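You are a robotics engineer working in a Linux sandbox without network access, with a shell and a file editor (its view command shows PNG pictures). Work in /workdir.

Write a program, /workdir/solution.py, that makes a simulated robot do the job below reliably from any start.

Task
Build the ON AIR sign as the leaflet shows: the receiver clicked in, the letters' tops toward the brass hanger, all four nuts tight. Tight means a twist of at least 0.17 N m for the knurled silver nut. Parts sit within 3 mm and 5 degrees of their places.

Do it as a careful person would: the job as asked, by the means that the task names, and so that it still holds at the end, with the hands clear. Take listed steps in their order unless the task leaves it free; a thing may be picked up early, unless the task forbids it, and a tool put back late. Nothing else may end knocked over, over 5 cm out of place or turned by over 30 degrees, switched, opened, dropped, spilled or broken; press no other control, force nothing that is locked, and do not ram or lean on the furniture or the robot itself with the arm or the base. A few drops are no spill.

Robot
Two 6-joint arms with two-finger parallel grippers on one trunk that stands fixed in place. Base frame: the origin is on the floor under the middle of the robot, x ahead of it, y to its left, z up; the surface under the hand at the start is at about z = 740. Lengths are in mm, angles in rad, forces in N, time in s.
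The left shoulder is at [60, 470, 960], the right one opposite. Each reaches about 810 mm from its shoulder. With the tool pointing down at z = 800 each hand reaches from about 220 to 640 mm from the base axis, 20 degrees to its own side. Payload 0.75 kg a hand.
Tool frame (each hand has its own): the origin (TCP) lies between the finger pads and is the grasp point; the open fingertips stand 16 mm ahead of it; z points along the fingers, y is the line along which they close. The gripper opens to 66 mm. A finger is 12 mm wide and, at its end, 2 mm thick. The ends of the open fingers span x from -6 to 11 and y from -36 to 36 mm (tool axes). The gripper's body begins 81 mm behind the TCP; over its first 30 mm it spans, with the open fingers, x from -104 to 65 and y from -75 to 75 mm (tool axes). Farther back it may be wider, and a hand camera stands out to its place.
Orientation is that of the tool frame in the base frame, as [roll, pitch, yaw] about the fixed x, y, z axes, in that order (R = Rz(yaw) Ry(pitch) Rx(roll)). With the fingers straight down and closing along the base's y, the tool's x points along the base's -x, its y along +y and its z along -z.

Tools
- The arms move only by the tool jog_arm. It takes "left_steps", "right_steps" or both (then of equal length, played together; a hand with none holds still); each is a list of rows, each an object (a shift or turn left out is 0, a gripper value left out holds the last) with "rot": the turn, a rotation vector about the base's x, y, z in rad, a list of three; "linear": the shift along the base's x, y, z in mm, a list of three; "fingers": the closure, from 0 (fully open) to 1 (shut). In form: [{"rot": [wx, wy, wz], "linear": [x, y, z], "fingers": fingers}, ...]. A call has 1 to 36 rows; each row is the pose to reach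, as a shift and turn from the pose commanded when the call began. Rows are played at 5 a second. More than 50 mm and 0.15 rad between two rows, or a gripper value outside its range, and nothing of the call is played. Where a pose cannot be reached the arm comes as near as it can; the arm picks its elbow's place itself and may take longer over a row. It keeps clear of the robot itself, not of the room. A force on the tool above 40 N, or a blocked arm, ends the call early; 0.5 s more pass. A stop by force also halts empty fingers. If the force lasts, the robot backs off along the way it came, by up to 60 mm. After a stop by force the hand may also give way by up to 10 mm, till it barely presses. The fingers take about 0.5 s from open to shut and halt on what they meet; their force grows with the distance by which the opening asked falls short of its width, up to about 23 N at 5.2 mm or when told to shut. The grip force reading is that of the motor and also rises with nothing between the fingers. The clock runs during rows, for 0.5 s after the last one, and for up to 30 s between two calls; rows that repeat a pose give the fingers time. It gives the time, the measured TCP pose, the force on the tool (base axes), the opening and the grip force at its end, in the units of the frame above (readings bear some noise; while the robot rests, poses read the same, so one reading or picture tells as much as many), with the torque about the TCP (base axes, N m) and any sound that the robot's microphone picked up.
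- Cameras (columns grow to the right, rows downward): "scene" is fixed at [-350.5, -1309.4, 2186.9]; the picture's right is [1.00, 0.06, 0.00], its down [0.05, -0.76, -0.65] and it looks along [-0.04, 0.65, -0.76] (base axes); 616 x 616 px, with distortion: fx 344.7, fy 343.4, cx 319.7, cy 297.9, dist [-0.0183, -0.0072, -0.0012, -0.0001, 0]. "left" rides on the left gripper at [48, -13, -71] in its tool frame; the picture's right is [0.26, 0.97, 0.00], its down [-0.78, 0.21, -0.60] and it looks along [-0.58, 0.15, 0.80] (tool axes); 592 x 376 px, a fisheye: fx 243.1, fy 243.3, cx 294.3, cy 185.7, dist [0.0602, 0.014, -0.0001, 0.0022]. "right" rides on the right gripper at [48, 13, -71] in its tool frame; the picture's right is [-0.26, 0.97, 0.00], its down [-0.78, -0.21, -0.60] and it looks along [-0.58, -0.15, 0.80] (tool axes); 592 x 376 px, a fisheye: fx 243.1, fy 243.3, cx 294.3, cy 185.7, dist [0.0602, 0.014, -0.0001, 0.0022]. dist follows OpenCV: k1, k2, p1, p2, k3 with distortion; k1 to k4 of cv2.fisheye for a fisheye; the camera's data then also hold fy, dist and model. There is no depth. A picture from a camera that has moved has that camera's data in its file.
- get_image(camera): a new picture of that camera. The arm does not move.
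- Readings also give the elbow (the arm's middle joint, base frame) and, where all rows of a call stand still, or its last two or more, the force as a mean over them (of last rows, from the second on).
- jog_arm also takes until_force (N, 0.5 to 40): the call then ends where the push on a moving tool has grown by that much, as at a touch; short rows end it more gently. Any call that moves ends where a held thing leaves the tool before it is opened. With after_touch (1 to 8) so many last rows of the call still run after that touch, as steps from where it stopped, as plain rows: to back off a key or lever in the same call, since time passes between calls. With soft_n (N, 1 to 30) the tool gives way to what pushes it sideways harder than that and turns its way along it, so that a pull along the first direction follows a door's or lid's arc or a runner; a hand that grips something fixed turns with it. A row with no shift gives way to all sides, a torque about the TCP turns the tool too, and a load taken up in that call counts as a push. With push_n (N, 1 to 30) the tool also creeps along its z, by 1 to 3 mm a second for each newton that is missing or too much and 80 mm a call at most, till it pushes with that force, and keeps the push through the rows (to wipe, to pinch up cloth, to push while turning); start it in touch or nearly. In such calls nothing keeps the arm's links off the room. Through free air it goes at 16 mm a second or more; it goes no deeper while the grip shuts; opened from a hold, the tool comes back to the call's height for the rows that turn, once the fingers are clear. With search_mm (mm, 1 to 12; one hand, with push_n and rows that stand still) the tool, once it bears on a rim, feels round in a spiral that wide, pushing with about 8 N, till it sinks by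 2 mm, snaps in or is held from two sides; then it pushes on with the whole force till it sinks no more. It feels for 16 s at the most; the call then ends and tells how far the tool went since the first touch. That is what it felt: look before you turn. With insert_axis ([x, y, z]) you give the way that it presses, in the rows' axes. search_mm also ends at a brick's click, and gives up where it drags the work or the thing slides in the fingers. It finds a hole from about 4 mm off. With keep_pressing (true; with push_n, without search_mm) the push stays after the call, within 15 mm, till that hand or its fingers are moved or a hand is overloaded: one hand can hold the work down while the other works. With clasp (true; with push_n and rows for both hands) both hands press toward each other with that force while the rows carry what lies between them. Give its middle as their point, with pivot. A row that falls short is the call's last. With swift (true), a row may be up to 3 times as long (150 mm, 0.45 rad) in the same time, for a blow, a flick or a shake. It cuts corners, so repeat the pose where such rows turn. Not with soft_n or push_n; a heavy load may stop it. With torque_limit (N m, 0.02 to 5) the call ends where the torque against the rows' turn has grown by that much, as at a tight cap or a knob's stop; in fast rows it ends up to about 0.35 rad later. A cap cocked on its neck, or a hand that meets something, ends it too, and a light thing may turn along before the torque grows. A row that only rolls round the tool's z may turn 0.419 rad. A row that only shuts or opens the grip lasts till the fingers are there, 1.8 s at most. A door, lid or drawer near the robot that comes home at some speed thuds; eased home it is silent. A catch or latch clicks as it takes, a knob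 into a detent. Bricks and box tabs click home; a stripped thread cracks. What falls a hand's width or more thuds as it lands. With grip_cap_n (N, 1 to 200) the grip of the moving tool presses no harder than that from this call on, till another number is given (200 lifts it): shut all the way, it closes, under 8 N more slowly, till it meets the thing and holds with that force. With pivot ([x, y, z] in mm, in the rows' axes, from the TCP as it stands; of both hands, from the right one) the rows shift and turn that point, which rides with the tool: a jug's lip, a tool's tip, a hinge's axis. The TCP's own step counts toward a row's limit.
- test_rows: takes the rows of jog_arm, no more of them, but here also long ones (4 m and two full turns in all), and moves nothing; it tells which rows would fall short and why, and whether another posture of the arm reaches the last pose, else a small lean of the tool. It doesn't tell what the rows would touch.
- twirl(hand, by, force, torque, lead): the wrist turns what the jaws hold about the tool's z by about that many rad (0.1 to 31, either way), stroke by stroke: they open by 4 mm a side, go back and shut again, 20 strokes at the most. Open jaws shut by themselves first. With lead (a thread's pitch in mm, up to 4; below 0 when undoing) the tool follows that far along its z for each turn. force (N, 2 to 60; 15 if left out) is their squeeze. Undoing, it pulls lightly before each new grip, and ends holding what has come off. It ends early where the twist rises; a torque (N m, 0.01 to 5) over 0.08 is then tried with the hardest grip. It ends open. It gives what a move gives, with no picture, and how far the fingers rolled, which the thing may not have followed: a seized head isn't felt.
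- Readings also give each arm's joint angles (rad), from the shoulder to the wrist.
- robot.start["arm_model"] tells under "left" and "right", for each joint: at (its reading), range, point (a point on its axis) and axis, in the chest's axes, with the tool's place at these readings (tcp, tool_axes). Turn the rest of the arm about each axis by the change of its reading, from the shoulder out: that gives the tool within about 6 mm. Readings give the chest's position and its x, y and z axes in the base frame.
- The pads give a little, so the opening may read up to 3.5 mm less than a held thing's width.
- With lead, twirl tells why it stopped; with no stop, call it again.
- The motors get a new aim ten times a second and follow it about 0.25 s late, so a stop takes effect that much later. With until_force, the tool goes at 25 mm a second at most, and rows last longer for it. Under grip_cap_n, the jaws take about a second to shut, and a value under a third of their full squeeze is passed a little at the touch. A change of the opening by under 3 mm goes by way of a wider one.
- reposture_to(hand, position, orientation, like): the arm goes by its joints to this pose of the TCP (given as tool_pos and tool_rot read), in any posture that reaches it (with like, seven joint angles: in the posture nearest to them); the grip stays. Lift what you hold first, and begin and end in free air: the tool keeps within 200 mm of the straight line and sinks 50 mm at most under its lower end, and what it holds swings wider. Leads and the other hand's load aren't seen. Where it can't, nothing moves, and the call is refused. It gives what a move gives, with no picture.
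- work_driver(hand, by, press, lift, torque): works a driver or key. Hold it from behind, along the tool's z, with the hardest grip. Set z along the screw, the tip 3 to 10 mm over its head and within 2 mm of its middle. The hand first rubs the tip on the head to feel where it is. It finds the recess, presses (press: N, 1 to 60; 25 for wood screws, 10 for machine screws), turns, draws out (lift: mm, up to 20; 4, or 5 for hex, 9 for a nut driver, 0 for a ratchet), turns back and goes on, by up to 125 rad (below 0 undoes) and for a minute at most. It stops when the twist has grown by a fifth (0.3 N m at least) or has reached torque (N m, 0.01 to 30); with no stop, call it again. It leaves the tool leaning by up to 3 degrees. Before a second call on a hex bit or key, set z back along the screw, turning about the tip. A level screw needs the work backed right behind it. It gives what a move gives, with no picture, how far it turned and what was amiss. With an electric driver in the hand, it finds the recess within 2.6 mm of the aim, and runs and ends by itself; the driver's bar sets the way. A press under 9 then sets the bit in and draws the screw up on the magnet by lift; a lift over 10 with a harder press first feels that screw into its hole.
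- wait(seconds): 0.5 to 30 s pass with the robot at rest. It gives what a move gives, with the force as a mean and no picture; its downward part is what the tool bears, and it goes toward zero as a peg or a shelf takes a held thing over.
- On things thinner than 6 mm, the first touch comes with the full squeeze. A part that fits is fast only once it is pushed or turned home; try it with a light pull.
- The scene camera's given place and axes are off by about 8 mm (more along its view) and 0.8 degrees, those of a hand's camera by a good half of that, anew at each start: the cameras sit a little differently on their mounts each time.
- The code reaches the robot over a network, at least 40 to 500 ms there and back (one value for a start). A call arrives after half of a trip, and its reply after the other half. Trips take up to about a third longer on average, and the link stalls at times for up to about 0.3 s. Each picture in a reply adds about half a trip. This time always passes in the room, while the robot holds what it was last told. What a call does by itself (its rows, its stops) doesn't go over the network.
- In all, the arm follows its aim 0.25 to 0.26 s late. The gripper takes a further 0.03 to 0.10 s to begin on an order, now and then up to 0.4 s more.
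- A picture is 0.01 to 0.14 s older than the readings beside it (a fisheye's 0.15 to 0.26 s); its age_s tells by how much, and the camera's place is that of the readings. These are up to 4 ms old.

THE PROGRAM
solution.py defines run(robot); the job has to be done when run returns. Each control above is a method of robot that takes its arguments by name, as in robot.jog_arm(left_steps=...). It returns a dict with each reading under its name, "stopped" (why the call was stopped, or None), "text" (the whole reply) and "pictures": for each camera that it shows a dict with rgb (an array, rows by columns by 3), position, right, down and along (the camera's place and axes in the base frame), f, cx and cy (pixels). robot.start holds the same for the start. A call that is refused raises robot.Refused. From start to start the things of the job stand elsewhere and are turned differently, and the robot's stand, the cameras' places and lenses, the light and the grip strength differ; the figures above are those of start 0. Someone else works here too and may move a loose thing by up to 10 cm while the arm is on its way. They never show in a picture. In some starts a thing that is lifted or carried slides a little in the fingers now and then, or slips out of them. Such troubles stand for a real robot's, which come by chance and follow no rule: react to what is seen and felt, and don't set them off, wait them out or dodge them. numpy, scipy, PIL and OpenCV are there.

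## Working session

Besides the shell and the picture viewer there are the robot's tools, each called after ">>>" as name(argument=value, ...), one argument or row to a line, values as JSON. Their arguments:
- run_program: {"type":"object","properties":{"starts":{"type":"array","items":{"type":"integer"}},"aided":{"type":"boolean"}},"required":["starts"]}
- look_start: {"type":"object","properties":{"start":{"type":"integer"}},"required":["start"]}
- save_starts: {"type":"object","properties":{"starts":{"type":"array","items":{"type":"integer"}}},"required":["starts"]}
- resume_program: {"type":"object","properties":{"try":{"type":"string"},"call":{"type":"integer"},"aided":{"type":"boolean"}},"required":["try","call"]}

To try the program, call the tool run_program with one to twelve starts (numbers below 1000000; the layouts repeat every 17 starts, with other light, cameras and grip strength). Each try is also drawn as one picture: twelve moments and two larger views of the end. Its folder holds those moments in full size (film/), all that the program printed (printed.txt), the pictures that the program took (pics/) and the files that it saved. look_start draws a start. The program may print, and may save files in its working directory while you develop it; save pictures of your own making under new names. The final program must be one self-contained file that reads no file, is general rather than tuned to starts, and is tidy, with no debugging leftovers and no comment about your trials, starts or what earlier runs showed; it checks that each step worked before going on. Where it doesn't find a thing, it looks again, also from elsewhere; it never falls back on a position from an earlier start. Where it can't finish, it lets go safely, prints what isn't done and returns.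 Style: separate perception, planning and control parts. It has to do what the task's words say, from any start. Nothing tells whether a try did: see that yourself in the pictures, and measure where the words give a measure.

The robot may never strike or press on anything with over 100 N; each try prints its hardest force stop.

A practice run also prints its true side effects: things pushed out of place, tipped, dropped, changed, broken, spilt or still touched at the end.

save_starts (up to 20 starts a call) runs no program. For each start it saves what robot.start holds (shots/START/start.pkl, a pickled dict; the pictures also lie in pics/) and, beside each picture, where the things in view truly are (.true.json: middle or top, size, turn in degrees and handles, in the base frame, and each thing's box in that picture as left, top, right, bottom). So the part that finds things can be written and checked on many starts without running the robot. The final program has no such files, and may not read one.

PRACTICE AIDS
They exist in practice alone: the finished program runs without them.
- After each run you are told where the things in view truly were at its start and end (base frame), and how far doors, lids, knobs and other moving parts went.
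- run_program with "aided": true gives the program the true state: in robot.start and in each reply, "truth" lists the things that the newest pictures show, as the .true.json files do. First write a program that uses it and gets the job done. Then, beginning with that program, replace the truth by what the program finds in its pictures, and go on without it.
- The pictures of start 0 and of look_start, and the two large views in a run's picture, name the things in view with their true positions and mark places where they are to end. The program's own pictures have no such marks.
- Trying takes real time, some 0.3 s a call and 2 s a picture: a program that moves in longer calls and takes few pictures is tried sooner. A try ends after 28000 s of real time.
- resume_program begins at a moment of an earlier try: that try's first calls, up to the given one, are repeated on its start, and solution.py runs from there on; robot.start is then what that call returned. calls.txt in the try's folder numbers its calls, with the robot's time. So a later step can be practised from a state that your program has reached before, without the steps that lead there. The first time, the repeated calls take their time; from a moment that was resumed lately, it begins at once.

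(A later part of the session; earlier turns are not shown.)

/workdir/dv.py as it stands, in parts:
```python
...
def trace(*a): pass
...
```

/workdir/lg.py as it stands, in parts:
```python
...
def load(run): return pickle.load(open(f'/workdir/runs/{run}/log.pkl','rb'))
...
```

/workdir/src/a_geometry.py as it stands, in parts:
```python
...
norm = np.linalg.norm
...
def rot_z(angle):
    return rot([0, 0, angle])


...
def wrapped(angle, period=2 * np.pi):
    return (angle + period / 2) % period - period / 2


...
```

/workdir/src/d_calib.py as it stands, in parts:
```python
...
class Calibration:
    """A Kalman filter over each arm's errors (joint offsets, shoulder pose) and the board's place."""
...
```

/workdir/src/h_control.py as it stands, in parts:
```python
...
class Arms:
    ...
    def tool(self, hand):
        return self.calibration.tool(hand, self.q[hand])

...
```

```bash
cd /workdir; cat > t26.py <<'E'
import sys,re
from dv import *
# per nut: cumulative true turn of the nut relative to the board
for s in sys.argv[1:]:
    run='011_start'+s
    st,log=pickle.load(open(f'runs/{run}/log.pkl','rb'))
    S=pickle.load(open(f'runs/{run}/snaps.pkl','rb'))
    fits=[(int(l.split()[0]),int(l.split()[3]),l.split()[4]) for l in open(f'runs/{run}/trace.txt') if ' FIT nut' in l]
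    for (a,stud,hand),b in zip(fits,[f[0] for f in fits[1:]]+[len(log)]):
        C=Calibration(); vars(C).update(S[a]['cal']); out=[]; prev=None; tot=0
        for i in range(a+1,b+1):
            n,k,r=log[i-1]
            if n!='jog_arm' or hand+'_steps' not in k or 'truth' not in r: continue
            q=np.array(r[hand+'_joint angles'])[[0,1,3,4,5,6]]; T=C.tool(hand,q)
            tr=r['truth']; nuts=[t for t in tr if 'nut' in t['name'] and t['centre'][2]>800]; bd=[t for t in tr if 'board' in t['name']]
            if not nuts or not bd: prev=None; continue
            t=min(nuts,key=lambda t:norm(np.array(t['centre'][:2])-T[:2,3])); y=t['yaw']-bd[0]['yaw']
            sg=-1 if hand=='left' else 1; roll=np.degrees(sg*q[5])
            if 'torque_limit' in k and prev is not None:
                dr=roll-prev[1]; dn=dr+wrapped(-(y-prev[0])-dr,360); tot+=dn
                if dr>30 and (r['stopped'] or abs(dr-dn)>25):
                    out.append('[L%.2f r%d n%d tot%d g%.0f M%.2f z%.0f d%.0f%s]'%(k['torque_limit'],dr,dn,tot,r[hand+'_finger_gap'],r[hand+'_moment'][2],t['centre'][2],norm(T[:2,3]-prev[2]),'S' if r['stopped'] and 'torque' in r['stopped'] else 'L' if r['stopped'] else ''))
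            elif prev is not None and tot: tot+=wrapped(-(y-prev[0]),360)
            prev=(y,roll,T[:2,3])
        if out and stud!=2: print(s,stud,hand,'grip%.0f'%max(l[2][hand+'_finger_force'] for l in log[a:b] if l[0]=='jog_arm' and 'truth' in l[2]),*out[:4])
E
python3 t26.py 102 103 105 106 107 108 109 110 112 113
```

```text
102 3 right grip30 [L0.20 r244 n233 tot2195 g23 M-0.23 z809 d4S]
103 1 right grip27 [L0.20 r301 n256 tot2180 g21 M-0.40 z809 d4S]
103 0 left grip27 [L0.20 r80 n13 tot2153 g0 M-0.07 z809 d13L]
105 0 left grip34 [L0.20 r140 n58 tot2172 g0 M-0.16 z809 d3L]
105 1 right grip33 [L0.20 r325 n294 tot2187 g21 M-0.09 z809 d4S]
106 1 left grip31 [L0.20 r312 n284 tot2179 g19 M-0.37 z809 d1S]
106 3 right grip32 [L0.20 r272 n241 tot2181 g22 M-0.01 z809 d8S]
106 0 left grip31 [L0.20 r287 n273 tot2178 g22 M-0.18 z811 d6S]
107 3 right grip33 [L0.20 r296 n246 tot2170 g0 M-0.02 z809 d9L]
108 3 right grip28 [L0.20 r320 n283 tot2184 g22 M-0.09 z809 d0S]
108 0 right grip28 [L0.20 r142 n85 tot2171 g0 M-0.12 z809 d10L]
109 3 left grip24 [L0.20 r304 n255 tot2171 g0 M-0.09 z806 d5L]
109 0 right grip24 [L0.20 r249 n160 tot2442 g0 M-0.09 z807 d12L]
110 0 right grip26 [L0.20 r221 n201 tot2182 g21 M-0.12 z809 d8S]
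110 3 left grip27 [L0.20 r300 n267 tot2200 g20 M-0.15 z809 d6S] [L0.30 r33 n0 tot2200 g0 M-0.06 z809 d4L]
110 1 right grip26 [L0.20 r104 n95 tot2177 g24 M-0.32 z809 d3S] [L0.30 r33 n2 tot2179 g22 M-0.42 z809 d4S]
112 3 right grip34 [L0.20 r335 n299 tot2182 g23 M0.35 z809 d4]
113 3 right grip34 [L0.20 r307 n302 tot2185 g24 M-0.53 z809 d2S]
113 0 right grip34 [L0.20 r335 n300 tot2173 g0 M0.06 z809 d2]
```

```bash
cd /workdir; cat src/g_plan.py
```

```text
# =====================================================================================
# Planning
# =====================================================================================

def corners(a, half, centre=(0, 0)):
    signs = np.array([(1, 1), (-1, 1), (-1, -1), (1, -1)])
    return carry(a, np.c_[centre + signs * half, np.zeros(4)])


def board_corners(board):
    return np.vstack([corners(board, PANEL), corners(board, *HANGER)])


GRID_POINTS = np.stack(np.meshgrid(*[np.arange(BENCH[0][i], BENCH[1][i], GRID) for i in (0, 1)]), -1)


def cells(points):
    cell = np.round((np.asarray(points)[..., :2] - BENCH[0]) / GRID).astype(np.int32)
    return np.clip(cell, 0, np.subtract(GRID_POINTS.shape[1::-1], 1)).astype(np.int32)


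def value_at(grid, points):
    cell = cells(points)
    return grid[cell[..., 1], cell[..., 0]]


def hull_mask(points):
    return cv2.fillConvexPoly(np.zeros(GRID_POINTS.shape[:2], np.uint8), cv2.convexHull(cells(points)), 1) > 0


def disc_mask(xy, radius):
    return norm(GRID_POINTS - xy, axis=2) < radius


def distance_to(mask):
    return GRID * cv2.distanceTransform((~mask).astype(np.uint8), cv2.DIST_L2, 5)


class Relief:
    """The height of whatever stands on the table, on a grid."""

    def __init__(self, scene, board, without=()):
        self.height = np.full(GRID_POINTS.shape[:2], TABLE, np.float32)
        self._widened = {}
        for rest, (half, centre) in itertools.product(scene.rests.values(), REST_BARS):
            self._box(rest, half, centre)
        for thing in scene.parts + list(scene.panels.values()):
            if thing not in without:
                self._add(thing.kind, thing.pose)
        if board is not None:
            self._add("board", board)
            for kind, stud in scene.fitted:
                self._add(kind, board @ seat_pose(kind, stud))

    def _box(self, a, half, centre=(0, 0), above=0.0):
        inside = hull_mask(corners(a, half, centre))
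        slope = -a[:2, 2] / a[2, 2]
        top = a[2, 3] + above + (GRID_POINTS[inside] - a[:2, 3]) @ slope
        self.height[inside] = np.maximum(self.height[inside], top)

    def _disc(self, centre, radius):
        inside = hull_mask(edge_circle(centre, radius, ANY, 16)[:, :3])
        self.height[inside] = np.maximum(self.height[inside], centre[2])

    def _add(self, kind, a):
        if kind in ROUND:
            self._disc(a[:3, 3], RADIUS[kind])
        elif kind == "receiver":
            self._box(a, RECEIVER)
        elif kind == "frame":
            for sign in (-1, 1):
                self._box(a, (PANEL[0], 14), (0, 61 * sign))
                self._box(a, (14, PANEL[1]), (86 * sign, 0))
        elif kind == "plate":
            self._box(a, PANEL)
            self._box(a, (62, 55), above=13)
        else:
            self._box(a, PANEL)
            self._box(a, *HANGER)
            for stud in STUDS:
                self._disc(carry(a, np.r_[stud, STUD_HEIGHT]), STUD_RADIUS)

    def clearance(self, points, margin):
        """How far the lowest of these points lies above what is within `margin` of it."""
        if margin not in self._widened:
            size = 2 * int(round(margin / GRID)) + 1
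            self._widened[margin] = cv2.dilate(self.height, cv2.getStructuringElement(cv2.MORPH_ELLIPSE, (size, size)))
        return float((points[:, 2] - value_at(self._widened[margin], points)).min())


@functools.lru_cache(maxsize=None)
def gripper_points(gap):
    points = []
    for side, hull in itertools.product((-1, 1), FINGER_HULLS[:2]):
        ends = np.array(hull, float)
        ends[:, 1] = side * (ends[:, 1] + gap / 2)
        points += [np.linspace(a, b, int(norm(a - b) / 4) + 2) for a, b in itertools.combinations(ends, 2)]
    for low, high in GRIPPER_BOXES:
        grid = np.stack(np.meshgrid(*[np.linspace(a, b, int((b - a) / 9) + 2) for a, b in zip(low, high)]), -1)
        points.append(grid.reshape(-1, 3))
    return np.vstack(points)


def load_points(load):
    """Points on the underside of a held thing, in the tool's axes."""
    if load.kind in PANELS:
        flat = [(x, y, -SHEET) for x in np.linspace(-100, 100, 21) for y in np.linspace(-75, 75, 16)]
        return carry(load.pose, flat)
    foot = -HEIGHT[load.kind] * UP
    return carry(load.pose, np.vstack([edge_circle(foot, RADIUS[load.kind], ANY, 16)[:, :3], foot]))


def pinch(xy, tips, yaw, lean=0.0, along=2.5):
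    """The tool's pose with the pads' point `along` over xy and the fingertips' lowest corner at height `tips`."""
    height = tips + (FINGERTIP - 10) * np.cos(lean) + 6.5 * np.sin(lean)
    return tool_pose([xy[0], xy[1], height], yaw, lean) @ pose([-along, 0, -10.0])


@dataclass
class Grasp:
    """`grip` is the tool's pose in the axes of the thing."""
    hand: str
    grip: np.ndarray
    width: float
    opening: float
    cost: float = 0.0


# The frame is taken by the middle of a long bar, the plate by the letter I: (grip, width, opening).
PANEL_GRIPS = {"frame": [(pinch((0, 61 * side), -9.8, yaw, lean), 28.0, 46.0)
                         for side in (-1, 1) for yaw in (0, np.pi) for lean in (0, 0.25, 0.5)],
               "plate": [(pinch((0, -12), 2.0, yaw, lean), 2 * LETTER_RADIUS, 18.0)
                         for yaw in (np.pi / 2, -np.pi / 2) for lean in (0, 0.2, 0.4, 0.58)]}


def cheapest(options):
    """Of (cost, choice) pairs, the choice with the least finite cost, or None."""
    cost, choice = min(options, key=lambda option: option[0], default=(np.inf, None))
    return choice if np.isfinite(cost) else None


class Planner:
    """Chooses grasps, places and paths."""

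    EASY_REACH, FULL_REACH = 520.0, 590.0
    LEANS = (0.0, 0.15, 0.3, 0.45, 0.58, 0.68, 0.76)
    YAWS = np.arange(24) * np.pi / 12
    # Where upright pads take a part: along the tool's x, and the fingertips' height over the part's foot.
    PINCH = {"long": (2.5, 10.0), "short": (2.5, 3.5), "nut": (0.2, 3.0), "receiver": (2.5, 8.0)}

    def __init__(self, calibration, scene):
        self.calibration, self.scene = calibration, scene

    def relief(self, *without):
        return Relief(self.scene, self.calibration.board(), without)

    def distance(self, hand, xy):
        return norm(np.asarray(xy)[..., :2] - self.calibration.kinematics[hand].shoulder[:2], axis=-1)

    def nearer_hand(self, xy):
        return min(HANDS, key=lambda hand: self.distance(hand, xy))

    def strain(self, hand, tool, rises=(0.0, 80.0)):
        """How awkward a pose is for an arm, also when raised by each of `rises`; infinite where out of reach."""
        kinematics, worst = self.calibration.kinematics[hand], 0.0
        for rise in rises:
            stretch = norm(tool[:3, 3] + rise * UP - kinematics.HAND * tool[:3, 2] - kinematics.shoulder)
            if stretch > self.FULL_REACH + (6 if rise else 0):
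                return np.inf
            q = self.calibration.joints(hand, raised(tool, rise))
            if not kinematics.allows(q):
                return np.inf
            worst = max(worst, (max(0.0, stretch - self.EASY_REACH) / 45) ** 2 + 0.08 * q[5] ** 2 + q[3] ** 2)
        return worst

    @staticmethod
    def crowding(relief, tool, opening):
        """0 where the open gripper has ample room in this pose, infinite where it has none."""
        points = carry(tool, gripper_points(round(opening)))
        for margin, cost in ((12, 0.0), (8, 0.7), (4, 2.5), (2, 6.0)):
            if relief.clearance(points, margin) > 0.3:
                return cost
        return np.inf

    def _grasp(self, hand, thing, tool, width, relief):
        cost, room = self.strain(hand, tool), 0
        if np.isfinite(cost):
            crowding, room = min((self.crowding(relief, tool, min(width + room, OPEN)) + extra, room)
                                 for room, extra in ((18, 0), (11, 1)))
            cost += crowding
        return cost, Grasp(hand, inverse(thing) @ tool, width, min(width + room, OPEN), cost)

    def part_grasp(self, hand, part, lean, relief):
        """The best way to take a small part from the table with this hand and lean, or None."""
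        if part.kind == "receiver":
            ways = [(yaw_of(part.pose) + k * np.pi / 2, 2 * RECEIVER[1 - k % 2]) for k in range(0, 4, 1 if lean else 2)]
        else:
            ways = [(yaw, 2 * RADIUS[part.kind]) for yaw in self.YAWS]
        along, tips = self.PINCH[part.kind] if lean == 0 else (2.5, 3.0 + 0.5 * (HEIGHT[part.kind] - 14))
        tips += part.pose[2, 3] - HEIGHT[part.kind]
        return cheapest(self._grasp(hand, part.pose, pinch(part.xy, tips, yaw, lean, along), width, relief)
                        for yaw, width in ways)

    def panel_grasps(self, panel):
        """All ways to take a panel where it lies. The frame is gripped no deeper than there is room under it."""
        grasps, relief = [], self.relief(panel)
        for grip, width, opening in PANEL_GRIPS[panel.kind]:
            lift = max(0.0, 0.8 - relief.clearance(carry(panel.pose @ grip, gripper_points(round(opening))), 2))
            for hand in HANDS:
                cost = self.strain(hand, panel.pose @ grip) + 12 * lean_of(grip) + lift / 3
                if lift < (6.5 if panel.kind == "frame" else 2) and np.isfinite(cost):
                    grasps.append(Grasp(hand, raised(grip, lift), width, opening, cost))
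        return grasps

    def grasp_towards(self, kind, grasps, place):
        """Of a panel's grasps, the one that best suits this place too (the frame goes either way round), or None."""
        places = [place, place @ pose(axes=rot_z(np.pi))][:2 if kind == "frame" else 1]
        costs = [grasp.cost + min(self.strain(grasp.hand, a @ grasp.grip, (0, 45)) for a in places) for grasp in grasps]
        return cheapest((cost, replace(grasp, cost=cost)) for cost, grasp in zip(costs, grasps))

    def panel_grasp(self, panel):
        """The grasp by which a panel can be both taken and fitted, or None."""
        return self.grasp_towards(panel.kind, self.panel_grasps(panel), self.calibration.board() @ seat_pose(panel.kind))

    def board_grasp(self, goal):
        """A hold on the socket's walls, or on the fitted plate, by which the board can be slid to the goal; or None."""
        board, relief, options = self.calibration.board(), self.relief(), []
        if self.scene.has("plate"):
            for hand, (grip, width, opening) in itertools.product(HANDS, PANEL_GRIPS["plate"]):
                grip = seat_pose("plate") @ grip
                options.append((self.strain(hand, board @ grip), Grasp(hand, grip, width, opening)))
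        else:
            for hand, lean, k in itertools.product(HANDS, self.LEANS, range(4)):
                tool = board @ pinch(SOCKET_AT, 1.0, k * np.pi / 2, lean)
                cost, grasp = self._grasp(hand, board, tool, 2 * SOCKET_OUTER[1 - k % 2], relief)
                options.append((cost + 0.5 * (k % 2), grasp))
        return cheapest((cost + self.strain(grasp.hand, goal @ grasp.grip) + 6 * lean_of(grasp.grip), grasp)
                        for cost, grasp in options)

    def reaches(self, board):
        """How far each stud, and the socket, lies from the nearer shoulder."""
        places = carry(board, np.c_[np.vstack([STUDS, SOCKET_AT]), np.zeros(5)])
        return np.min([self.distance(hand, places) for hand in HANDS], axis=0)

    def board_in_reach(self, reach):
        board = self.calibration.board()
        return self.reaches(board).max() < reach and board_corners(board)[:, 0].min() > TABLE_EDGE - 25

    def site_cost(self, board, panel_grasps):
        """How awkward it is to build the sign with the board here."""
        reach, brink = self.reaches(board), board_corners(board)[:, 0].min() - TABLE_EDGE
        if reach.max() > 562 or brink < 10:
            return np.inf
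        grasps = [self.grasp_towards(kind, ways, board @ seat_pose(kind)) for kind, ways in panel_grasps.items()]
        return (((np.maximum(reach[:4] - 490, 0) / 45) ** 2).sum() + max(0, 35 - brink) / 20
                + sum(grasp.cost if grasp else 20 for grasp in grasps))

    def sweep(self, goal):
        """The part of the table that the board passes over on its way to the goal."""
        board = self.calibration.board()
        return hull_mask(np.vstack([board_corners(blend(board, goal, share)) for share in np.linspace(0, 1, 5)]))

    def in_the_way(self, sweep):
        room = distance_to(sweep & ~hull_mask(board_corners(self.calibration.board())))
        return [part for part in self.scene.parts if value_at(room, part.xy) < RADIUS[part.kind] + 13]

    def site(self):
        """Where both arms together reach all of the sign from above, and the board can be slid to; or None."""
        board = self.calibration.board()
        fixtures = Relief(self.scene, None, self.scene.parts).height > TABLE
        blocked = (distance_to(fixtures) < 7) & (distance_to(hull_mask(board_corners(board))) > 3)
        goals = [level_pose((x, y), board[2, 3], yaw_of(board) + turn) for x in range(290, 400, 12)
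                 for y in range(-60, 61, 20) for turn in np.radians([0, -12, 12, -25, 25, -42, 42])]
        options, panel_grasps = [], {kind: self.panel_grasps(panel) for kind, panel in self.scene.panels.items()}
        for goal in goals:
            cost = self.site_cost(goal, panel_grasps)
            if np.isfinite(cost) and not (blocked & self.sweep(goal)).any():
                turn = abs(step_between(board, goal)[5])
                options.append((cost + 1.2 * len(self.in_the_way(self.sweep(goal))) + 1.5 * turn, goal))
        options.sort(key=lambda option: option[0])
        return next((goal for _, goal in options[:40:3] if self.board_grasp(goal)), None)

    def hands_for(self, kind, stud):
        """The hands that reach a part's place from above."""
        xy = carry(self.calibration.board(), seat_pose(kind, stud)[:3, 3])
        return [hand for hand in HANDS if self.distance(hand, xy) < 555] or [self.nearer_hand(xy)]

    def next_part(self, kind, studs):
        """The easiest (part, grasp, stud) that one upright hand can see through, or None."""
        options = []
        for part in self.scene.loose(kind):
            relief = self.relief(part)
            grasps = {hand: self.part_grasp(hand, part, 0.0, relief) for hand in HANDS}
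            for stud in studs:
                xy = carry(self.calibration.board(), seat_pose(kind, stud)[:3, 3])
                options += [(grasps[hand].cost + self.distance(hand, xy) / 100 + 3 * self.scene.misses_at(part.xy),
                             (part, grasps[hand], stud)) for hand in self.hands_for(kind, stud) if grasps[hand]]
        return cheapest(options)

    def hindrances(self, part):
        """The things without one of which this part could be taken, the nearest first."""
        others = [thing for thing in self.scene.parts + list(self.scene.panels.values()) if thing is not part]
        for thing in sorted(others, key=lambda thing: norm(thing.xy - part.xy)):
            relief = self.relief(part, thing)
            if norm(thing.xy - part.xy) < 250 and any(self.part_grasp(hand, part, lean, relief)
                                                      for hand in HANDS for lean in self.LEANS):
                yield thing

    def taker(self, part):
        """The hand on whose side parts of this kind are scarcer."""
        others = [self.nearer_hand(other.xy) for other in self.scene.loose(part.kind) if other is not part]
        return min(HANDS, key=lambda hand: (others.count(hand), self.distance(hand, part.xy)))

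    def panel_aside(self, panel, keep_free):
        """A grasp and a better place for a panel, on its rest or on the table, away from `keep_free`; or None."""
        relief, kind, rest = self.relief(panel), panel.kind, self.scene.rests.get(panel.kind)
        room, grasps = distance_to(~self.scene.bare | (relief.height > TABLE)), self.panel_grasps(panel)
        places = [level_pose((x, y), TABLE + SHEET, turn * np.pi / 4)
                  for x in range(290, 600, 30) for y in range(-480, 481, 30) for turn in range(8)]
        places = [a for a in places if value_at(room, load_points(Thing(kind, a))).min() > 10]
        if rest is not None:
            on_rest = [rest @ level_pose((x, y), SHEET, turn * np.pi / 2)
                       for x in (-25, 0, 25) for y in (-35, 0, 35) for turn in range(4)]
            places += [a for a in on_rest if relief.clearance(load_points(Thing(kind, a)), 6) > -1.5]
        options, seat = [], self.calibration.board() @ seat_pose(kind)
        for place in places:
            onward = min(self.strain(hand, place @ grip) + self.strain(hand, seat @ grip, (0, 45)) + 12 * lean_of(grip)
                         for hand in HANDS for grip, _, _ in PANEL_GRIPS[kind])
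            covered = 0 if keep_free is None else hull_mask(corners(place, np.add(PANEL, 15)))[keep_free].mean()
            options += [(grasp.cost + self.strain(grasp.hand, place @ grasp.grip) + min(onward, 20) + 25 * covered,
                         (grasp, place)) for grasp in grasps]
        return cheapest(options)

    def transfer(self, part, taker, keep_free=None):
        """A grasp, and a place for the part from which `taker` can fetch it (or nearer to that); or None."""
        relief = self.relief(part)
        room = distance_to(~self.scene.bare | (relief.height > TABLE))[::4, ::4] - RADIUS[part.kind]
        if keep_free is not None:
            room = np.minimum(room, distance_to(keep_free)[::4, ::4] - RADIUS[part.kind] - 6)
        spots, room = GRID_POINTS[::4, ::4][room > 14], room[room > 14]
        reach = self.distance(taker, spots)
        costs = (np.maximum(32 - room, 0) / 5 + np.maximum(reach - 510, 0) / 25 + 8 * (reach > 570)
                 + np.maximum(330 - reach, 0) / 25 + np.maximum(250 - spots[:, 0], 0) / 15 + norm(spots - part.xy, axis=1) / 300)
        costs[norm(spots - part.xy, axis=1) < 25] = np.inf
        options = []
        for hand, lean in itertools.product(HANDS, self.LEANS):
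            grasp = self.part_grasp(hand, part, lean, relief)
            if grasp is None:
                continue
            beyond = np.maximum(self.distance(hand, spots) - 200 * np.sin(lean) - self.EASY_REACH, 0)
            ranked = np.argsort(costs + np.where(beyond < 62, (beyond / 45) ** 2, np.inf))[:24:4]
            for spot, yaw in itertools.product(ranked, self.YAWS[::2]):
                place = level_pose(spots[spot], part.pose[2, 3], yaw)
                cost = grasp.cost + 4 * lean + costs[spot] + self.strain(hand, place @ grasp.grip)
                if np.isfinite(cost):
                    options.append((cost + self.crowding(relief, place @ grasp.grip, grasp.opening), (grasp, place)))
        return cheapest(options)

    def seat_for(self, hand, load, stud):
        """The held part's place on the board, turned to suit the arm and the camera; or None."""
        board, relief, options = self.calibration.board(), self.relief(), []
        for spin in self.YAWS if load.kind in ROUND else (0,) if load.kind == "plate" else (0, np.pi):
            seat = seat_pose(load.kind, stud) @ pose(axes=rot_z(spin))
            tool = seat @ inverse(load.pose)
            cost = self.strain(hand, board @ tool, (0, 45))
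            if stud is not None and np.isfinite(cost):
                cost += 3 * norm(tool[:2, 0] + (0, np.sign(STUDS[stud][1])))
                cost += min(self.crowding(relief, board @ raised(tool, 6), 32), 8) / 2
                if load.kind == "nut":
                    room = self.calibration.kinematics[hand].roll_room(self.calibration.joints(hand, board @ tool))
                    cost += 3 * np.maximum(np.subtract((2.0, 0.8), room), 0).sum()
            options.append((cost, seat))
        return cheapest(options)

    def reach_for(self, kind, stud, tips):
        """A hand, and its pose in the board's axes with the fingertips `tips` above a fitted part's top."""
        hand, part = self.hands_for(kind, stud)[0], inverse(pinch((0, 0), tips, 0.0, along=0.0))
        seat = self.seat_for(hand, Thing(kind, part), stud)
        return hand, None if seat is None else seat @ inverse(part)

    def viewpoint(self, xy, turn=0.0):
        """A hand and a pose from which its camera sees the table round this spot."""
        hand = self.nearer_hand(xy)
        shoulder, far = self.calibration.kinematics[hand].shoulder[:2], self.distance(hand, xy)
        outward = (xy - shoulder) / far
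        heading = np.arctan2(outward[1], outward[0]) + turn
        offset = xy - 25 * np.array([np.cos(heading), np.sin(heading)]) - shoulder
        position = shoulder + offset / norm(offset) * np.clip(norm(offset), 240, 540)
        return hand, tool_pose([*position, 915], heading, 0.0 if far < 570 or turn else 0.2)

    def path(self, hand, start, goal, points, relief):
        """Tool poses from start to goal: up, across above everything, and down. None where out of reach."""
        ends = [self.calibration.joints(hand, tool) for tool in (start, goal)]
        if any(q is None for q in ends):
            return None
        across = []
        for share in np.linspace(0, 1, 25):
            tool = self.calibration.tool(hand, ends[0] + share * (ends[1] - ends[0]))
            across.append(raised(tool, start[2, 3] + share * (goal[2, 3] - start[2, 3]) - tool[2, 3]))
        lowest = np.array([tool[2, 3] + 14 - relief.clearance(carry(tool, points), 16) for tool in across])
        if all(tool[2, 3] >= low for tool, low in zip(across, lowest)):
            return across
        level = max(lowest.max(), min(start[2, 3], goal[2, 3]))
        return [start] + [raised(tool, max(0.0, level - tool[2, 3])) for tool in across] + [goal]
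```

```bash
cd /workdir; python3 - <<'E'
import re
for s in (102,105,106,109,113):
    L=open(f'runs/011_start{s}/trace.txt').read().split('\n')
    for i,l in enumerate(L):
        if 'has slid' in l:
            j=max(k for k in range(i) if ' TAKE ' in L[k])
            print('==',s); print('\n'.join(x[:120] for x in L[j:i+1] if re.match(r'\d+ (TAKE|grip|held|aim|depths|FIT|SETB)',x))); break
E
```

```text
== 102
615 TAKE nut left [317.08 168.08] lean 0.00 cost 0.00
628 grip nut 23.90 25.00
630 held nut 32 0.94 [3.69 0.07 6.84] [-0.58  0.69  0.42] [0. 0. 0.]
630 FIT nut 2 left 460.20
632 held nut 32 0.84 [3.88 0.13 6.63] [-0.1   0.17  0.21] [-0.  0. -0.]
632 SETBACK the knurled nut has slid in the fingers t 1107.00
== 105
701 TAKE nut left [300.9  154.16] lean 0.00 cost 0.01
710 grip nut 23.70 25.00
712 held nut 31 0.90 [ 0.93 -0.06  5.67] [-0.15  0.32  0.13] [-0.  0.  0.]
712 FIT nut 0 left 447.81
714 held nut 32 0.81 [0.49 0.07 6.38] [ 0.24 -0.4  -0.71] [ 0.  0. -0.]
716 held nut 31 0.84 [ 2.21 -0.15  3.72] [-0.66  1.63  2.64] [ 2.48  2.25 -0.  ]
720 held nut 31 0.84 [2.02 0.04 3.18] [ 0.21 -0.1   0.56] [2.67 0.86 0.  ]
724 held nut 33 0.94 [0.51 0.29 4.58] [ 0.71 -1.52 -1.22] [ 0. -0. -0.]
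728 held nut 33 0.91 [0.4  0.31 4.74] [ 0.06 -0.12 -0.14] [-0. -0. -0.]
731 aim nut 3 h 6.0 [-1.51  1.93 -0.25] yaw -0.73
733 held nut 33 0.91 [0.16 0.42 4.77] [ 0.17 -0.2  -0.01] [ 0. -0.  0.]
733 depths [-6.2] aside [-4.9   3.66] F [-1.3, 6.1, 31.1]
735 held nut 29 0.83 [0.5  0.25 4.11] [-0.29  0.35  0.62] [-0. -0. -0.]
735 SETBACK the knurled nut has slid in the fingers t 1205.20
== 106
1304 TAKE nut right [ 508.75 -313.63] lean 0.00 cost 0.00
1316 grip nut 23.80 25.00
1318 held nut 36 0.97 [-0.6  -0.19  3.09] [0.31 0.15 1.03] [ 0. -0.  0.]
1318 FIT nut 3 right 528.82
1320 held nut 36 0.81 [-0.59 -0.18  3.  ] [-0.02 -0.    0.09] [-0.  0.  0.]
1322 held nut 36 0.92 [-0.53 -0.15  2.86] [-0.05 -0.04  0.13] [-0.  0.  0.]
1326 held nut 36 0.86 [-0.59 -0.2   3.02] [ 0.07  0.03 -0.16] [-0.  0.  0.]
1326 aim nut 1 h 3.6 [-0.17 -0.51  0.  ] yaw 0.13
1328 held nut 36 0.86 [-0.61 -0.25  3.07] [ 0.06 -0.01 -0.05] [-0. -0. -0.]
1328 depths [-0.21] aside [ 0.61 -1.73] F [-1.6, -2.6, 3.5]
1330 held nut 35 0.86 [-1.97 -0.33  3.56] [ 0.74  1.14 -0.51] [-0.  0.  0.]
1332 held nut 33 1.00 [-1.72 -0.16  2.99] [-0.27 -0.13  0.58] [-2.41  0.13  0.  ]
1336 held nut 34 0.88 [-1.77 -0.1   2.95] [-0.03  0.07  0.04] [ 0. -0. -0.]
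1340 held nut 34 0.82 [-1.9  -0.05  3.1 ] [ 0.03  0.14 -0.15] [ 0.  0. -0.]
1344 held nut 33 0.88 [-2.46  0.07  3.25] [ 0.17  0.55 -0.13] [-0. -0. -0.]
1345 aim nut 3 h 2.6 [-0.3  -0.43 -0.  ] yaw -1.31
1347 held nut 33 0.85 [-2.46  0.03  3.25] [ 0.03 -0.02  0.01] [-0. -0.  0.]
1347 depths [-0.21] aside [ 0.82 -1.42] F [0.0, 0.2, 2.9]
1349 held nut 33 0.91 [-3.36  0.04  3.24] [0.44 0.78 0.04] [-0. -0. -0.]
1349 SETBACK the knurled nut has slid in the fingers t 2138.40
== 109
537 TAKE nut left [359.13 335.92] lean 0.00 cost 0.00
547 grip nut 23.60 25.00
549 held nut 35 0.89 [-0.32  0.07  4.73] [ 0.7  -1.07  0.4 ] [ 0. -0. -0.]
549 FIT nut 3 left 427.43
552 held nut 35 0.86 [-0.41  0.38  4.65] [0.3  0.08 0.07] [-0. -0. -0.]
554 held nut 35 0.94 [-0.28  0.23  4.59] [-0.2   0.04  0.06] [-0. -0. -0.]
558 held nut 35 0.83 [-0.37  0.28  4.59] [ 0.09 -0.06  0.01] [-0. -0. -0.]
562 held nut 32 0.91 [-1.01  0.14  4.18] [ 0.2  -0.62  0.41] [-0. -0.  0.]
564 held nut 32 0.88 [-0.93  0.12  4.07] [-0.06  0.06  0.1 ] [-0. -0. -0.]
567 aim nut 3 h 3.5 [1.3  0.49 0.  ] yaw 0.73
569 held nut 32 0.88 [-0.75  0.05  3.87] [-0.16  0.12  0.2 ] [-0. -0. -0.]
569 depths [-1.29] aside [ 0.91 -1.75] F [0.0, -0.4, 5.9]
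571 held nut 33 0.91 [-2.06  0.17  3.83] [ 0.75 -1.07  0.05] [ 0. -0. -0.]
573 held nut 33 0.94 [-2.15  0.21  3.96] [ 0.08 -0.06 -0.14] [ 0. -0. -0.]
577 held nut 33 0.94 [-2.18  0.21  4.04] [ 0.02 -0.02 -0.07] [ 0. -0.  0.]
581 held nut 33 0.97 [-2.13  0.19  3.95] [-0.04  0.03  0.08] [ 0. -0. -0.]
585 held nut 33 0.94 [-2.17  0.19  4.02] [ 0.02 -0.03 -0.07] [ 0. -0. -0.]
586 aim nut 3 h 2.4 [ 0.32  0.26 -0.  ] yaw 1.32
588 held nut 37 0.97 [-3.37  0.39  3.64] [ 0.76 -0.94  0.39] [-0.  0. -0.]
588 depths [0.83] aside [-1.38  1.15] F [-0.1, 1.6, 4.6]
590 held nut 35 1.00 [-3.23  0.31  3.79] [-0.13  0.08 -0.14] [ 0.  0. -0.]
590 SETBACK the knurled nut has slid in the fingers t 980.40
== 113
748 TAKE nut right [ 258.7  -159.85] lean 0.00 cost 0.00
759 grip nut 23.80 25.00
761 held nut 33 0.94 [ 0.3  -0.03  5.87] [-0.16 -0.13 -0.1 ] [-0. -0. -0.]
761 FIT nut 0 right 542.62
763 held nut 34 0.79 [ 0.21 -0.3   6.04] [ 0.22 -0.19 -0.17] [-0.  0. -0.]
765 held nut 33 0.73 [ 0.26 -0.12  6.01] [-0.13  0.13  0.03] [-0. -0. -0.]
769 held nut 33 0.85 [ 0.12 -0.14  6.17] [ 0.13  0.06 -0.16] [-0.  0. -0.]
773 held nut 34 0.71 [ 0.22 -0.27  6.06] [-0.02 -0.16  0.11] [-0.  0. -0.]
777 held nut 34 0.88 [ 0.15 -0.21  6.04] [0.03 0.09 0.02] [-0.  0. -0.]
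780 aim nut 3 h 6.4 [-1.67  0.05 -0.04] yaw 0.30
782 held nut 36 0.83 [ 0.15 -0.21  3.29] [-0.02  0.    2.75] [-1.32  0.18 -0.  ]
782 depths [-7.21] aside [-2.97  0.61] F [-1.6, -0.9, 20.3]
784 held nut 35 0.86 [ 0.15 -0.19  3.42] [-0.    0.03 -0.13] [ 0.  0. -0.]
786 held nut 34 0.82 [ 0.2  -0.04  3.2 ] [-0.12  0.1   0.22] [ 0. -0.  0.]
790 held nut 34 0.79 [ 0.07 -0.03  3.2 ] [0.11 0.08 0.  ] [-0. -0. -0.]
794 held nut 32 0.88 [1.07 0.26 1.41] [-1.04 -0.29  1.78] [-1.15  2.04 -0.  ]
798 held nut 34 0.91 [ 0.63  0.22 -3.4 ] [ 0.19 -0.01  4.82] [-0.97 -0.87 -0.  ]
801 aim nut 3 h 2.2 [-2.9   0.69 -0.23] yaw -0.21
803 held nut 33 0.73 [-0.69 -0.03 -8.59] [1.11 0.15 5.25] [-0.79 -1.21 -0.  ]
803 depths [-5.56] aside [-4.78  0.92] F [4.3, 5.9, 22.2]
805 held nut 32 0.78 [-0.06 -0.02 -9.18] [-0.56 -0.35  0.56] [ 0. -0.  0.]
805 SETBACK the knurled nut has slid in the fingers t 1420.30
```

```bash
cd /workdir; for s in 102 103 105 106 107 108 109 110 112 113; do echo -n "$s: "; awk '/ STEP /{k=$3; if(k!=p){printf "%s@%d ",k,$NF; p=k}} /SETBACK/{if(p!="nut")printf "[%s %s %s %s %s %s] ",$4,$5,$6,$7,$8,$9}' runs/011_start$s/trace.txt; echo; done; grep -h " seated " runs/011_start*/trace.txt | awk '{print $3, $6}' | sort | awk '{a[$1]=a[$1]" "$2} END{for(k in a) print k, a[k]}'
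```

```text
102: receiver@0 [short black spacer was no longer] long@290 frame@573 short@628 plate@886 nut@955 
103: receiver@0 [long silver spacer was no longer] long@346 frame@573 short@696 [short black spacer would not go] plate@1189 nut@1267 
105: receiver@0 [short black spacer was no longer] long@216 [long silver spacer didn't stay where] frame@526 short@578 plate@781 nut@841 
106: receiver@0 long@1194 frame@1424 short@1474 plate@1697 nut@1759 
107: receiver@0 [short black spacer was no longer] [back board was no longer in] long@389 frame@672 short@708 plate@918 nut@993 
108: receiver@0 long@220 [long silver spacer was no longer] frame@486 short@538 plate@746 nut@800 
109: receiver@0 long@237 [back board was no longer in] [back board was no longer in] frame@538 short@593 plate@836 nut@909 
110: receiver@0 long@339 [long silver spacer was no longer] frame@592 short@647 plate@1013 nut@1080 
112: receiver@0 long@245 frame@531 short@598 plate@1033 nut@1084 
113: receiver@0 long@269 frame@505 short@555 plate@800 nut@839 
nut  0.29 0.30 0.30 0.79 0.82 0.88 0.88 0.89 0.93 0.98 0.98 1.00 1.00 1.00
short  0.24 0.25 0.29 0.29 0.63 0.67 0.67 0.70 0.71 0.72 0.75 0.76 0.76 0.77 0.77 0.79 0.79 0.79 0.80 0.80 0.80 0.80 0.80 0.81 0.82 0.82 0.83 0.83 0.83 0.83 0.83 0.84 0.86 0.86 0.87 0.87 0.87 0.89 0.90 0.90
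long  0.71 0.72 0.74 0.77 0.77 0.77 0.77 0.77 0.78 0.78 0.78 0.80 0.80 0.80 0.80 0.80 0.80 0.80 0.80 0.80 0.81 0.81 0.81 0.81 0.81 0.81 0.81 0.81 0.83 0.83 0.84 0.84 0.84 0.84 0.84 0.86 0.86 0.86 0.88 0.93
```

```bash
cd /workdir; grep -E " seated (short|nut) . [0-9]+ 0\.[23]" runs/011_start*/trace.txt | cut -c1-120; grep -E " (STEP|TAKE|SLIDE|SETBACK|put|FIT)" runs/011_start106/trace.txt | head -70 | cut -c1-130
```

```text
runs/011_start106/trace.txt:1082 seated short 2 70 0.24 [-0.38  0.59 -0.16]
runs/011_start106/trace.txt:1108 seated short 3 71 0.25 [ 0.13 -0.02  0.12]
runs/011_start106/trace.txt:1254 seated nut 1 57 0.30 [ 0.26  0.13 -0.24]
runs/011_start106/trace.txt:1399 seated nut 3 57 0.30 [-0.26  0.07 -0.28]
runs/011_start109/trace.txt:459 seated short 1 69 0.29 [-0.65 -0.06 -0.11]
runs/011_start110/trace.txt:416 seated short 0 70 0.29 [-0.41 -0.36 -0.18]
runs/011_start113/trace.txt:616 seated nut 3 56 0.29 [-0.08 -0.11 -0.17]
0 STEP receiver [None] t 0.00
42 STEP receiver [None] t 70.80
42 TAKE receiver left [352.32  57.54] lean 0.00 cost 0.01
57 put [-0.92  0.54 -0.03] 0.40
60 TAKE nut right [350.38   2.94] lean 0.15 cost 0.07
79 put [-1.24 -0.21  0.68] 0.59
82 TAKE nut right [348.15 -54.48] lean 0.00 cost 0.00
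95 put [-2.34 -1.69  0.7 ] 1.16
98 TAKE long right [290.04   6.85] lean 0.00 cost 0.18
115 put [ 0.14 -0.4   0.83] 0.42
118 SLIDE right [326.   0. 754.] 0.58 51.20
134 STEP receiver [None] t 239.50
134 TAKE receiver left [415.38 175.97] lean 0.00 cost 0.00
150 put [-1.36  1.93  0.16] 0.36
153 STEP receiver [None] t 270.90
153 TAKE receiver left [422.65 121.35] lean 0.00 cost 0.00
166 put [-0.87  1.31  0.13] 0.34
169 STEP receiver [None] t 293.10
169 TAKE receiver left [445.55 120.9 ] lean 0.00 cost 0.05
187 put [-0.13  2.33  0.3 ] 0.17
190 STEP receiver [None] t 322.00
190 TAKE receiver left [423.45 137.23] lean 0.00 cost 0.00
206 put [-1.81  3.22  0.45] 0.32
209 STEP receiver [None] t 346.90
209 TAKE receiver left [446.96 121.46] lean 0.00 cost 0.05
226 put [1.64 0.31 0.18] 0.06
229 STEP receiver [None] t 373.60
229 TAKE receiver left [425.92 135.31] lean 0.00 cost 0.00
245 put [-1.87  2.    0.21] 0.50
248 STEP receiver [None] t 399.20
248 TAKE receiver left [445.95 121.47] lean 0.00 cost 0.04
263 put [-0.86  2.72  0.6 ] 0.65
266 STEP receiver [None] t 423.70
266 TAKE receiver left [423.07 137.73] lean 0.00 cost 0.00
279 put [-2.78  3.59  0.63] 0.29
282 STEP receiver [None] t 446.00
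282 TAKE receiver left [444.73 121.71] lean 0.00 cost 0.04
295 put [ 1.4   0.67 -0.05] 0.26
298 STEP receiver [None] t 468.10
298 TAKE receiver left [425.64 135.82] lean 0.00 cost 0.00
316 put [0.56 0.9  0.41] 0.20
319 STEP receiver [None] t 496.40
319 TAKE receiver left [446.51 121.64] lean 0.00 cost 0.05
332 put [-1.79  1.67  1.29] 0.41
335 STEP receiver [None] t 519.10
335 TAKE receiver left [422.62 136.97] lean 0.00 cost 0.01
351 put [-0.85  2.59  0.39] 0.17
354 STEP receiver [None] t 544.70
354 TAKE receiver left [446.32 122.5 ] lean 0.00 cost 0.04
369 put [-2.84  3.56  0.59] 0.55
372 STEP receiver [None] t 568.40
372 TAKE receiver left [422.45 137.64] lean 0.00 cost 0.00
387 put [-2.98  2.65 -0.01] 0.25
390 STEP receiver [None] t 592.20
390 TAKE receiver left [445.01 121.31] lean 0.00 cost 0.04
406 put [-1.26  1.77  0.52] 0.45
409 STEP receiver [None] t 617.20
409 TAKE receiver left [422.8  138.38] lean 0.00 cost 0.00
425 put [-1.72  2.35  0.88] 0.59
428 STEP receiver [None] t 643.50
428 TAKE receiver left [437.39 122.18] lean 0.00 cost 0.01
443 put [-0.88  1.94  0.45] 0.46
446 STEP receiver [None] t 667.50
446 TAKE receiver left [421.88 145.9 ] lean 0.00 cost 0.00
462 put [-1.73  2.63  0.68] 0.35
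465 STEP receiver [None] t 693.00
465 TAKE receiver left [420.29 123.06] lean 0.00 cost 0.00
480 put [-1.35  3.2   0.79] 0.40
483 STEP receiver [None] t 716.60
483 TAKE receiver left [446.43 122.87] lean 0.00 cost 0.04
```

```bash
cd /workdir; cat > t27.py <<'E'
import sys
from dv import *
run=sys.argv[1]; a,b=int(sys.argv[2]),int(sys.argv[3]); hand=sys.argv[4]
st,log=pickle.load(open(f'runs/{run}/log.pkl','rb'))
S=pickle.load(open(f'runs/{run}/snaps.pkl','rb')); d=S[min(k for k in S if k>=b)] if max(S)>=b else S[max(S)]
C=Calibration(); vars(C).update(d['cal'])
for i in range(a,b+1):
    n,k,r=log[i-1]
    if n!='jog_arm' or hand+'_steps' not in k: continue
    q=np.array(r[hand+'_joint angles'])[[0,1,3,4,5,6]]; T=C.tool(hand,q)
    tr=r.get('truth') or []
    nuts=[t for t in tr if 'nut' in t['name'] and t['centre'][2]>790]; bd=[t for t in tr if 'board' in t['name']]
    t=min(nuts,key=lambda t:norm(np.array(t['centre'][:2])-T[:2,3])) if nuts else None
    rel=(rot_z(-np.radians(bd[0]['yaw']))@(np.array(t['centre'])-bd[0]['centre']))[:2]+[0,12] if t and bd else None
    print(i,len(k[hand+'_steps']),T[:3,3].round(1),'g',r[hand+'_finger_gap'],'F',r[hand+'_wrist_force'],t and (t['centre'],t['yaw']),rel if rel is None else rel.round(0),[(t['centre'],t['yaw']) for t in bd],(r['stopped'] or '')[:50])
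E
python3 t27.py 011_start106 1323 1350 right; echo; python3 t27.py 011_start109 565 590 left
```

```text
1323 5 [408.1 -69.  828.7] g 23.8 F [0.9, 1.8, -1.1] ([405.0, -73.0, 819.0], -33.0) [ 85. -60.] [([328.0, 7.0, 775.0], -6.0)] 
1324 5 [408.2 -68.9 828.8] g 23.8 F [-3.3, -5.4, -0.1] ([405.0, -72.0, 819.0], -33.0) [ 85. -59.] [([328.0, 7.0, 775.0], -6.0)] 
1325 5 [409.1 -67.8 828.8] g 23.8 F [-1.7, -3.0, 0.2] ([406.0, -71.0, 819.0], -33.0) [ 86. -57.] [([328.0, 7.0, 775.0], -6.0)] 
1327 8 [409.6 -67.2 825.9] g 23.8 F [-1.6, -2.6, 3.5] ([406.0, -71.0, 816.0], -33.0) [ 86. -57.] [([328.0, 7.0, 774.0], -6.0)] 
1329 5 [410.2 -64.3 835. ] g 23.1 F [8.3, 8.1, -0.9] ([406.0, -68.0, 825.0], -19.0) [ 85. -57.] [([329.0, 9.0, 775.0], -6.0)] 
1331 4 [409.7 -66.6 831.7] g 23.1 F [4.5, 6.3, -1.2] ([406.0, -70.0, 822.0], -19.0) [ 85. -59.] [([329.0, 9.0, 775.0], -6.0)] 
1333 5 [411.  -66.9 829.1] g 23.1 F [0.1, -0.1, -1.5] ([406.0, -70.0, 819.0], -20.0) [ 85. -59.] [([329.0, 9.0, 775.0], -6.0)] 
1334 5 [411.  -66.9 828.6] g 23.1 F [-0.9, -1.2, 0.3] ([406.0, -70.0, 819.0], -20.0) [ 85. -59.] [([329.0, 9.0, 775.0], -6.0)] 
1335 5 [411.2 -66.7 827.9] g 23.1 F [-5.0, -6.5, -0.3] ([407.0, -70.0, 818.0], -20.0) [ 86. -58.] [([329.0, 9.0, 775.0], -6.0)] 
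1337 5 [414.4 -63.6 832.9] g 23.1 F [-3.0, -2.9, -0.4] ([410.0, -67.0, 823.0], -20.0) [ 89. -55.] [([329.0, 9.0, 775.0], -6.0)] 
1338 5 [412.  -65.8 826.8] g 23.1 F [2.8, 3.1, -1.6] ([407.0, -69.0, 817.0], -20.0) [ 86. -57.] [([329.0, 9.0, 775.0], -6.0)] 
1339 5 [412.6 -65.1 828.9] g 23.1 F [4.6, 3.8, -0.9] ([408.0, -69.0, 819.0], -20.0) [ 87. -57.] [([329.0, 9.0, 775.0], -6.0)] 
1341 5 [410.6 -67.4 825. ] g 23.1 F [-6.5, -7.4, -3.4] ([405.0, -71.0, 815.0], -20.0) [ 84. -59.] [([329.0, 8.0, 775.0], -6.0)] 
1342 5 [411.1 -66.8 828.1] g 23.1 F [-4.2, -5.6, -1.5] ([406.0, -70.0, 819.0], -20.0) [ 85. -58.] [([329.0, 8.0, 775.0], -6.0)] 
1343 5 [414.4 -63.9 832.3] g 23.1 F [1.6, 1.0, -0.3] ([409.0, -67.0, 823.0], -20.0) [ 87. -54.] [([329.0, 8.0, 775.0], -6.0)] 
1345 5 [411.7 -66.2 827.4] g 23.1 F [-2.7, -1.7, -1.0] ([407.0, -70.0, 818.0], -20.0) [ 86. -57.] [([329.0, 8.0, 775.0], -6.0)] 
1346 8 [412.2 -66.1 825.4] g 23.1 F [0.0, 0.2, 2.9] ([407.0, -69.0, 816.0], -20.0) [ 86. -56.] [([329.0, 8.0, 775.0], -6.0)] 
1348 5 [411.5 -67.1 835. ] g 23.1 F [-6.4, -6.4, -1.5] ([405.0, -71.0, 825.0], -20.0) [ 84. -60.] [([329.0, 9.0, 775.0], -6.0)] 
1350 5 [413.  -65.9 847.5] g 23.1 F [8.1, 8.8, -1.2] ([407.0, -70.0, 838.0], -20.0) [ 86. -58.] [([329.0, 9.0, 775.0], -6.0)] 

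565 5 [236.8  78.1 829.7] g 23.4 F [0.1, -2.3, -1.3] ([244.0, 79.0, 818.0], -164.0) [ 85. -57.] [([331.0, 13.0, 775.0], -178.0)] 
566 5 [237.9  77.9 829.7] g 23.4 F [0.8, -2.3, -1.2] ([244.0, 79.0, 818.0], -164.0) [ 85. -57.] [([331.0, 13.0, 775.0], -178.0)] 
567 5 [237.9  77.9 829.7] g 23.4 F [1.3, -1.0, -1.5] ([244.0, 79.0, 818.0], -164.0) [ 85. -57.] [([331.0, 13.0, 775.0], -178.0)] 
568 8 [237.2  79.4 825.3] g 23.2 F [0.0, -0.4, 5.9] ([244.0, 80.0, 814.0], -164.0) [ 84. -57.] [([330.0, 14.0, 775.0], -178.0)] 
570 5 [236.8  80.3 835.7] g 23.2 F [0.5, -1.2, -1.4] ([244.0, 82.0, 824.0], -163.0) [ 84. -59.] [([330.0, 14.0, 775.0], -178.0)] 
572 4 [236.   78.8 832.8] g 23.2 F [-0.3, 0.6, -0.8] ([243.0, 81.0, 821.0], -163.0) [ 85. -58.] [([330.0, 14.0, 775.0], -178.0)] 
574 5 [236.6  77.8 831. ] g 23.2 F [-0.2, 1.8, -1.0] ([243.0, 80.0, 819.0], -163.0) [ 85. -57.] [([330.0, 14.0, 775.0], -178.0)] 
575 5 [236.6  77.8 831. ] g 23.2 F [1.9, -2.1, -0.3] ([244.0, 79.0, 819.0], -163.0) [ 84. -56.] [([330.0, 14.0, 775.0], -178.0)] 
576 5 [236.8  77.4 831. ] g 23.2 F [0.1, 1.2, -0.9] ([244.0, 79.0, 819.0], -163.0) [ 84. -56.] [([330.0, 14.0, 775.0], -178.0)] 
578 5 [235.9  79.5 829.3] g 23.2 F [0.0, 0.2, -1.9] ([243.0, 81.0, 818.0], -163.0) [ 85. -58.] [([330.0, 14.0, 775.0], -178.0)] 
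579 5 [237.9  75.  832.2] g 23.2 F [1.4, -3.3, -0.5] ([245.0, 77.0, 821.0], -163.0) [ 83. -54.] [([330.0, 14.0, 775.0], -178.0)] 
580 5 [235.4  80.1 828.8] g 23.2 F [-2.1, 4.1, -0.7] ([243.0, 82.0, 817.0], -163.0) [ 85. -59.] [([330.0, 14.0, 775.0], -178.0)] 
582 5 [237.2  76.5 831. ] g 23.2 F [-0.2, 0.4, -0.5] ([244.0, 78.0, 819.0], -163.0) [ 84. -55.] [([330.0, 14.0, 775.0], -178.0)] 
583 5 [235.4  80.2 828.3] g 23.2 F [-0.6, 3.5, -2.1] ([243.0, 82.0, 817.0], -163.0) [ 85. -59.] [([330.0, 14.0, 775.0], -178.0)] 
584 5 [237.9  77.2 830.5] g 23.2 F [-0.6, 0.6, -0.2] ([245.0, 78.0, 819.0], -162.0) [ 83. -55.] [([330.0, 14.0, 775.0], -178.0)] 
586 5 [237.3  78.6 829.3] g 23.2 F [-0.3, 0.3, -1.0] ([244.0, 80.0, 818.0], -162.0) [ 84. -57.] [([330.0, 14.0, 775.0], -178.0)] 
587 8 [235.3  80.4 824.2] g 23.6 F [-0.1, 1.6, 4.6] ([243.0, 83.0, 813.0], -160.0) [ 84. -60.] [([329.0, 14.0, 775.0], -178.0)] 
589 5 [235.7  79.5 836.1] g 23.4 F [1.4, -1.8, -1.6] ([243.0, 82.0, 825.0], -160.0) [ 83. -55.] [([327.0, 16.0, 773.0], -179.0)] 
```

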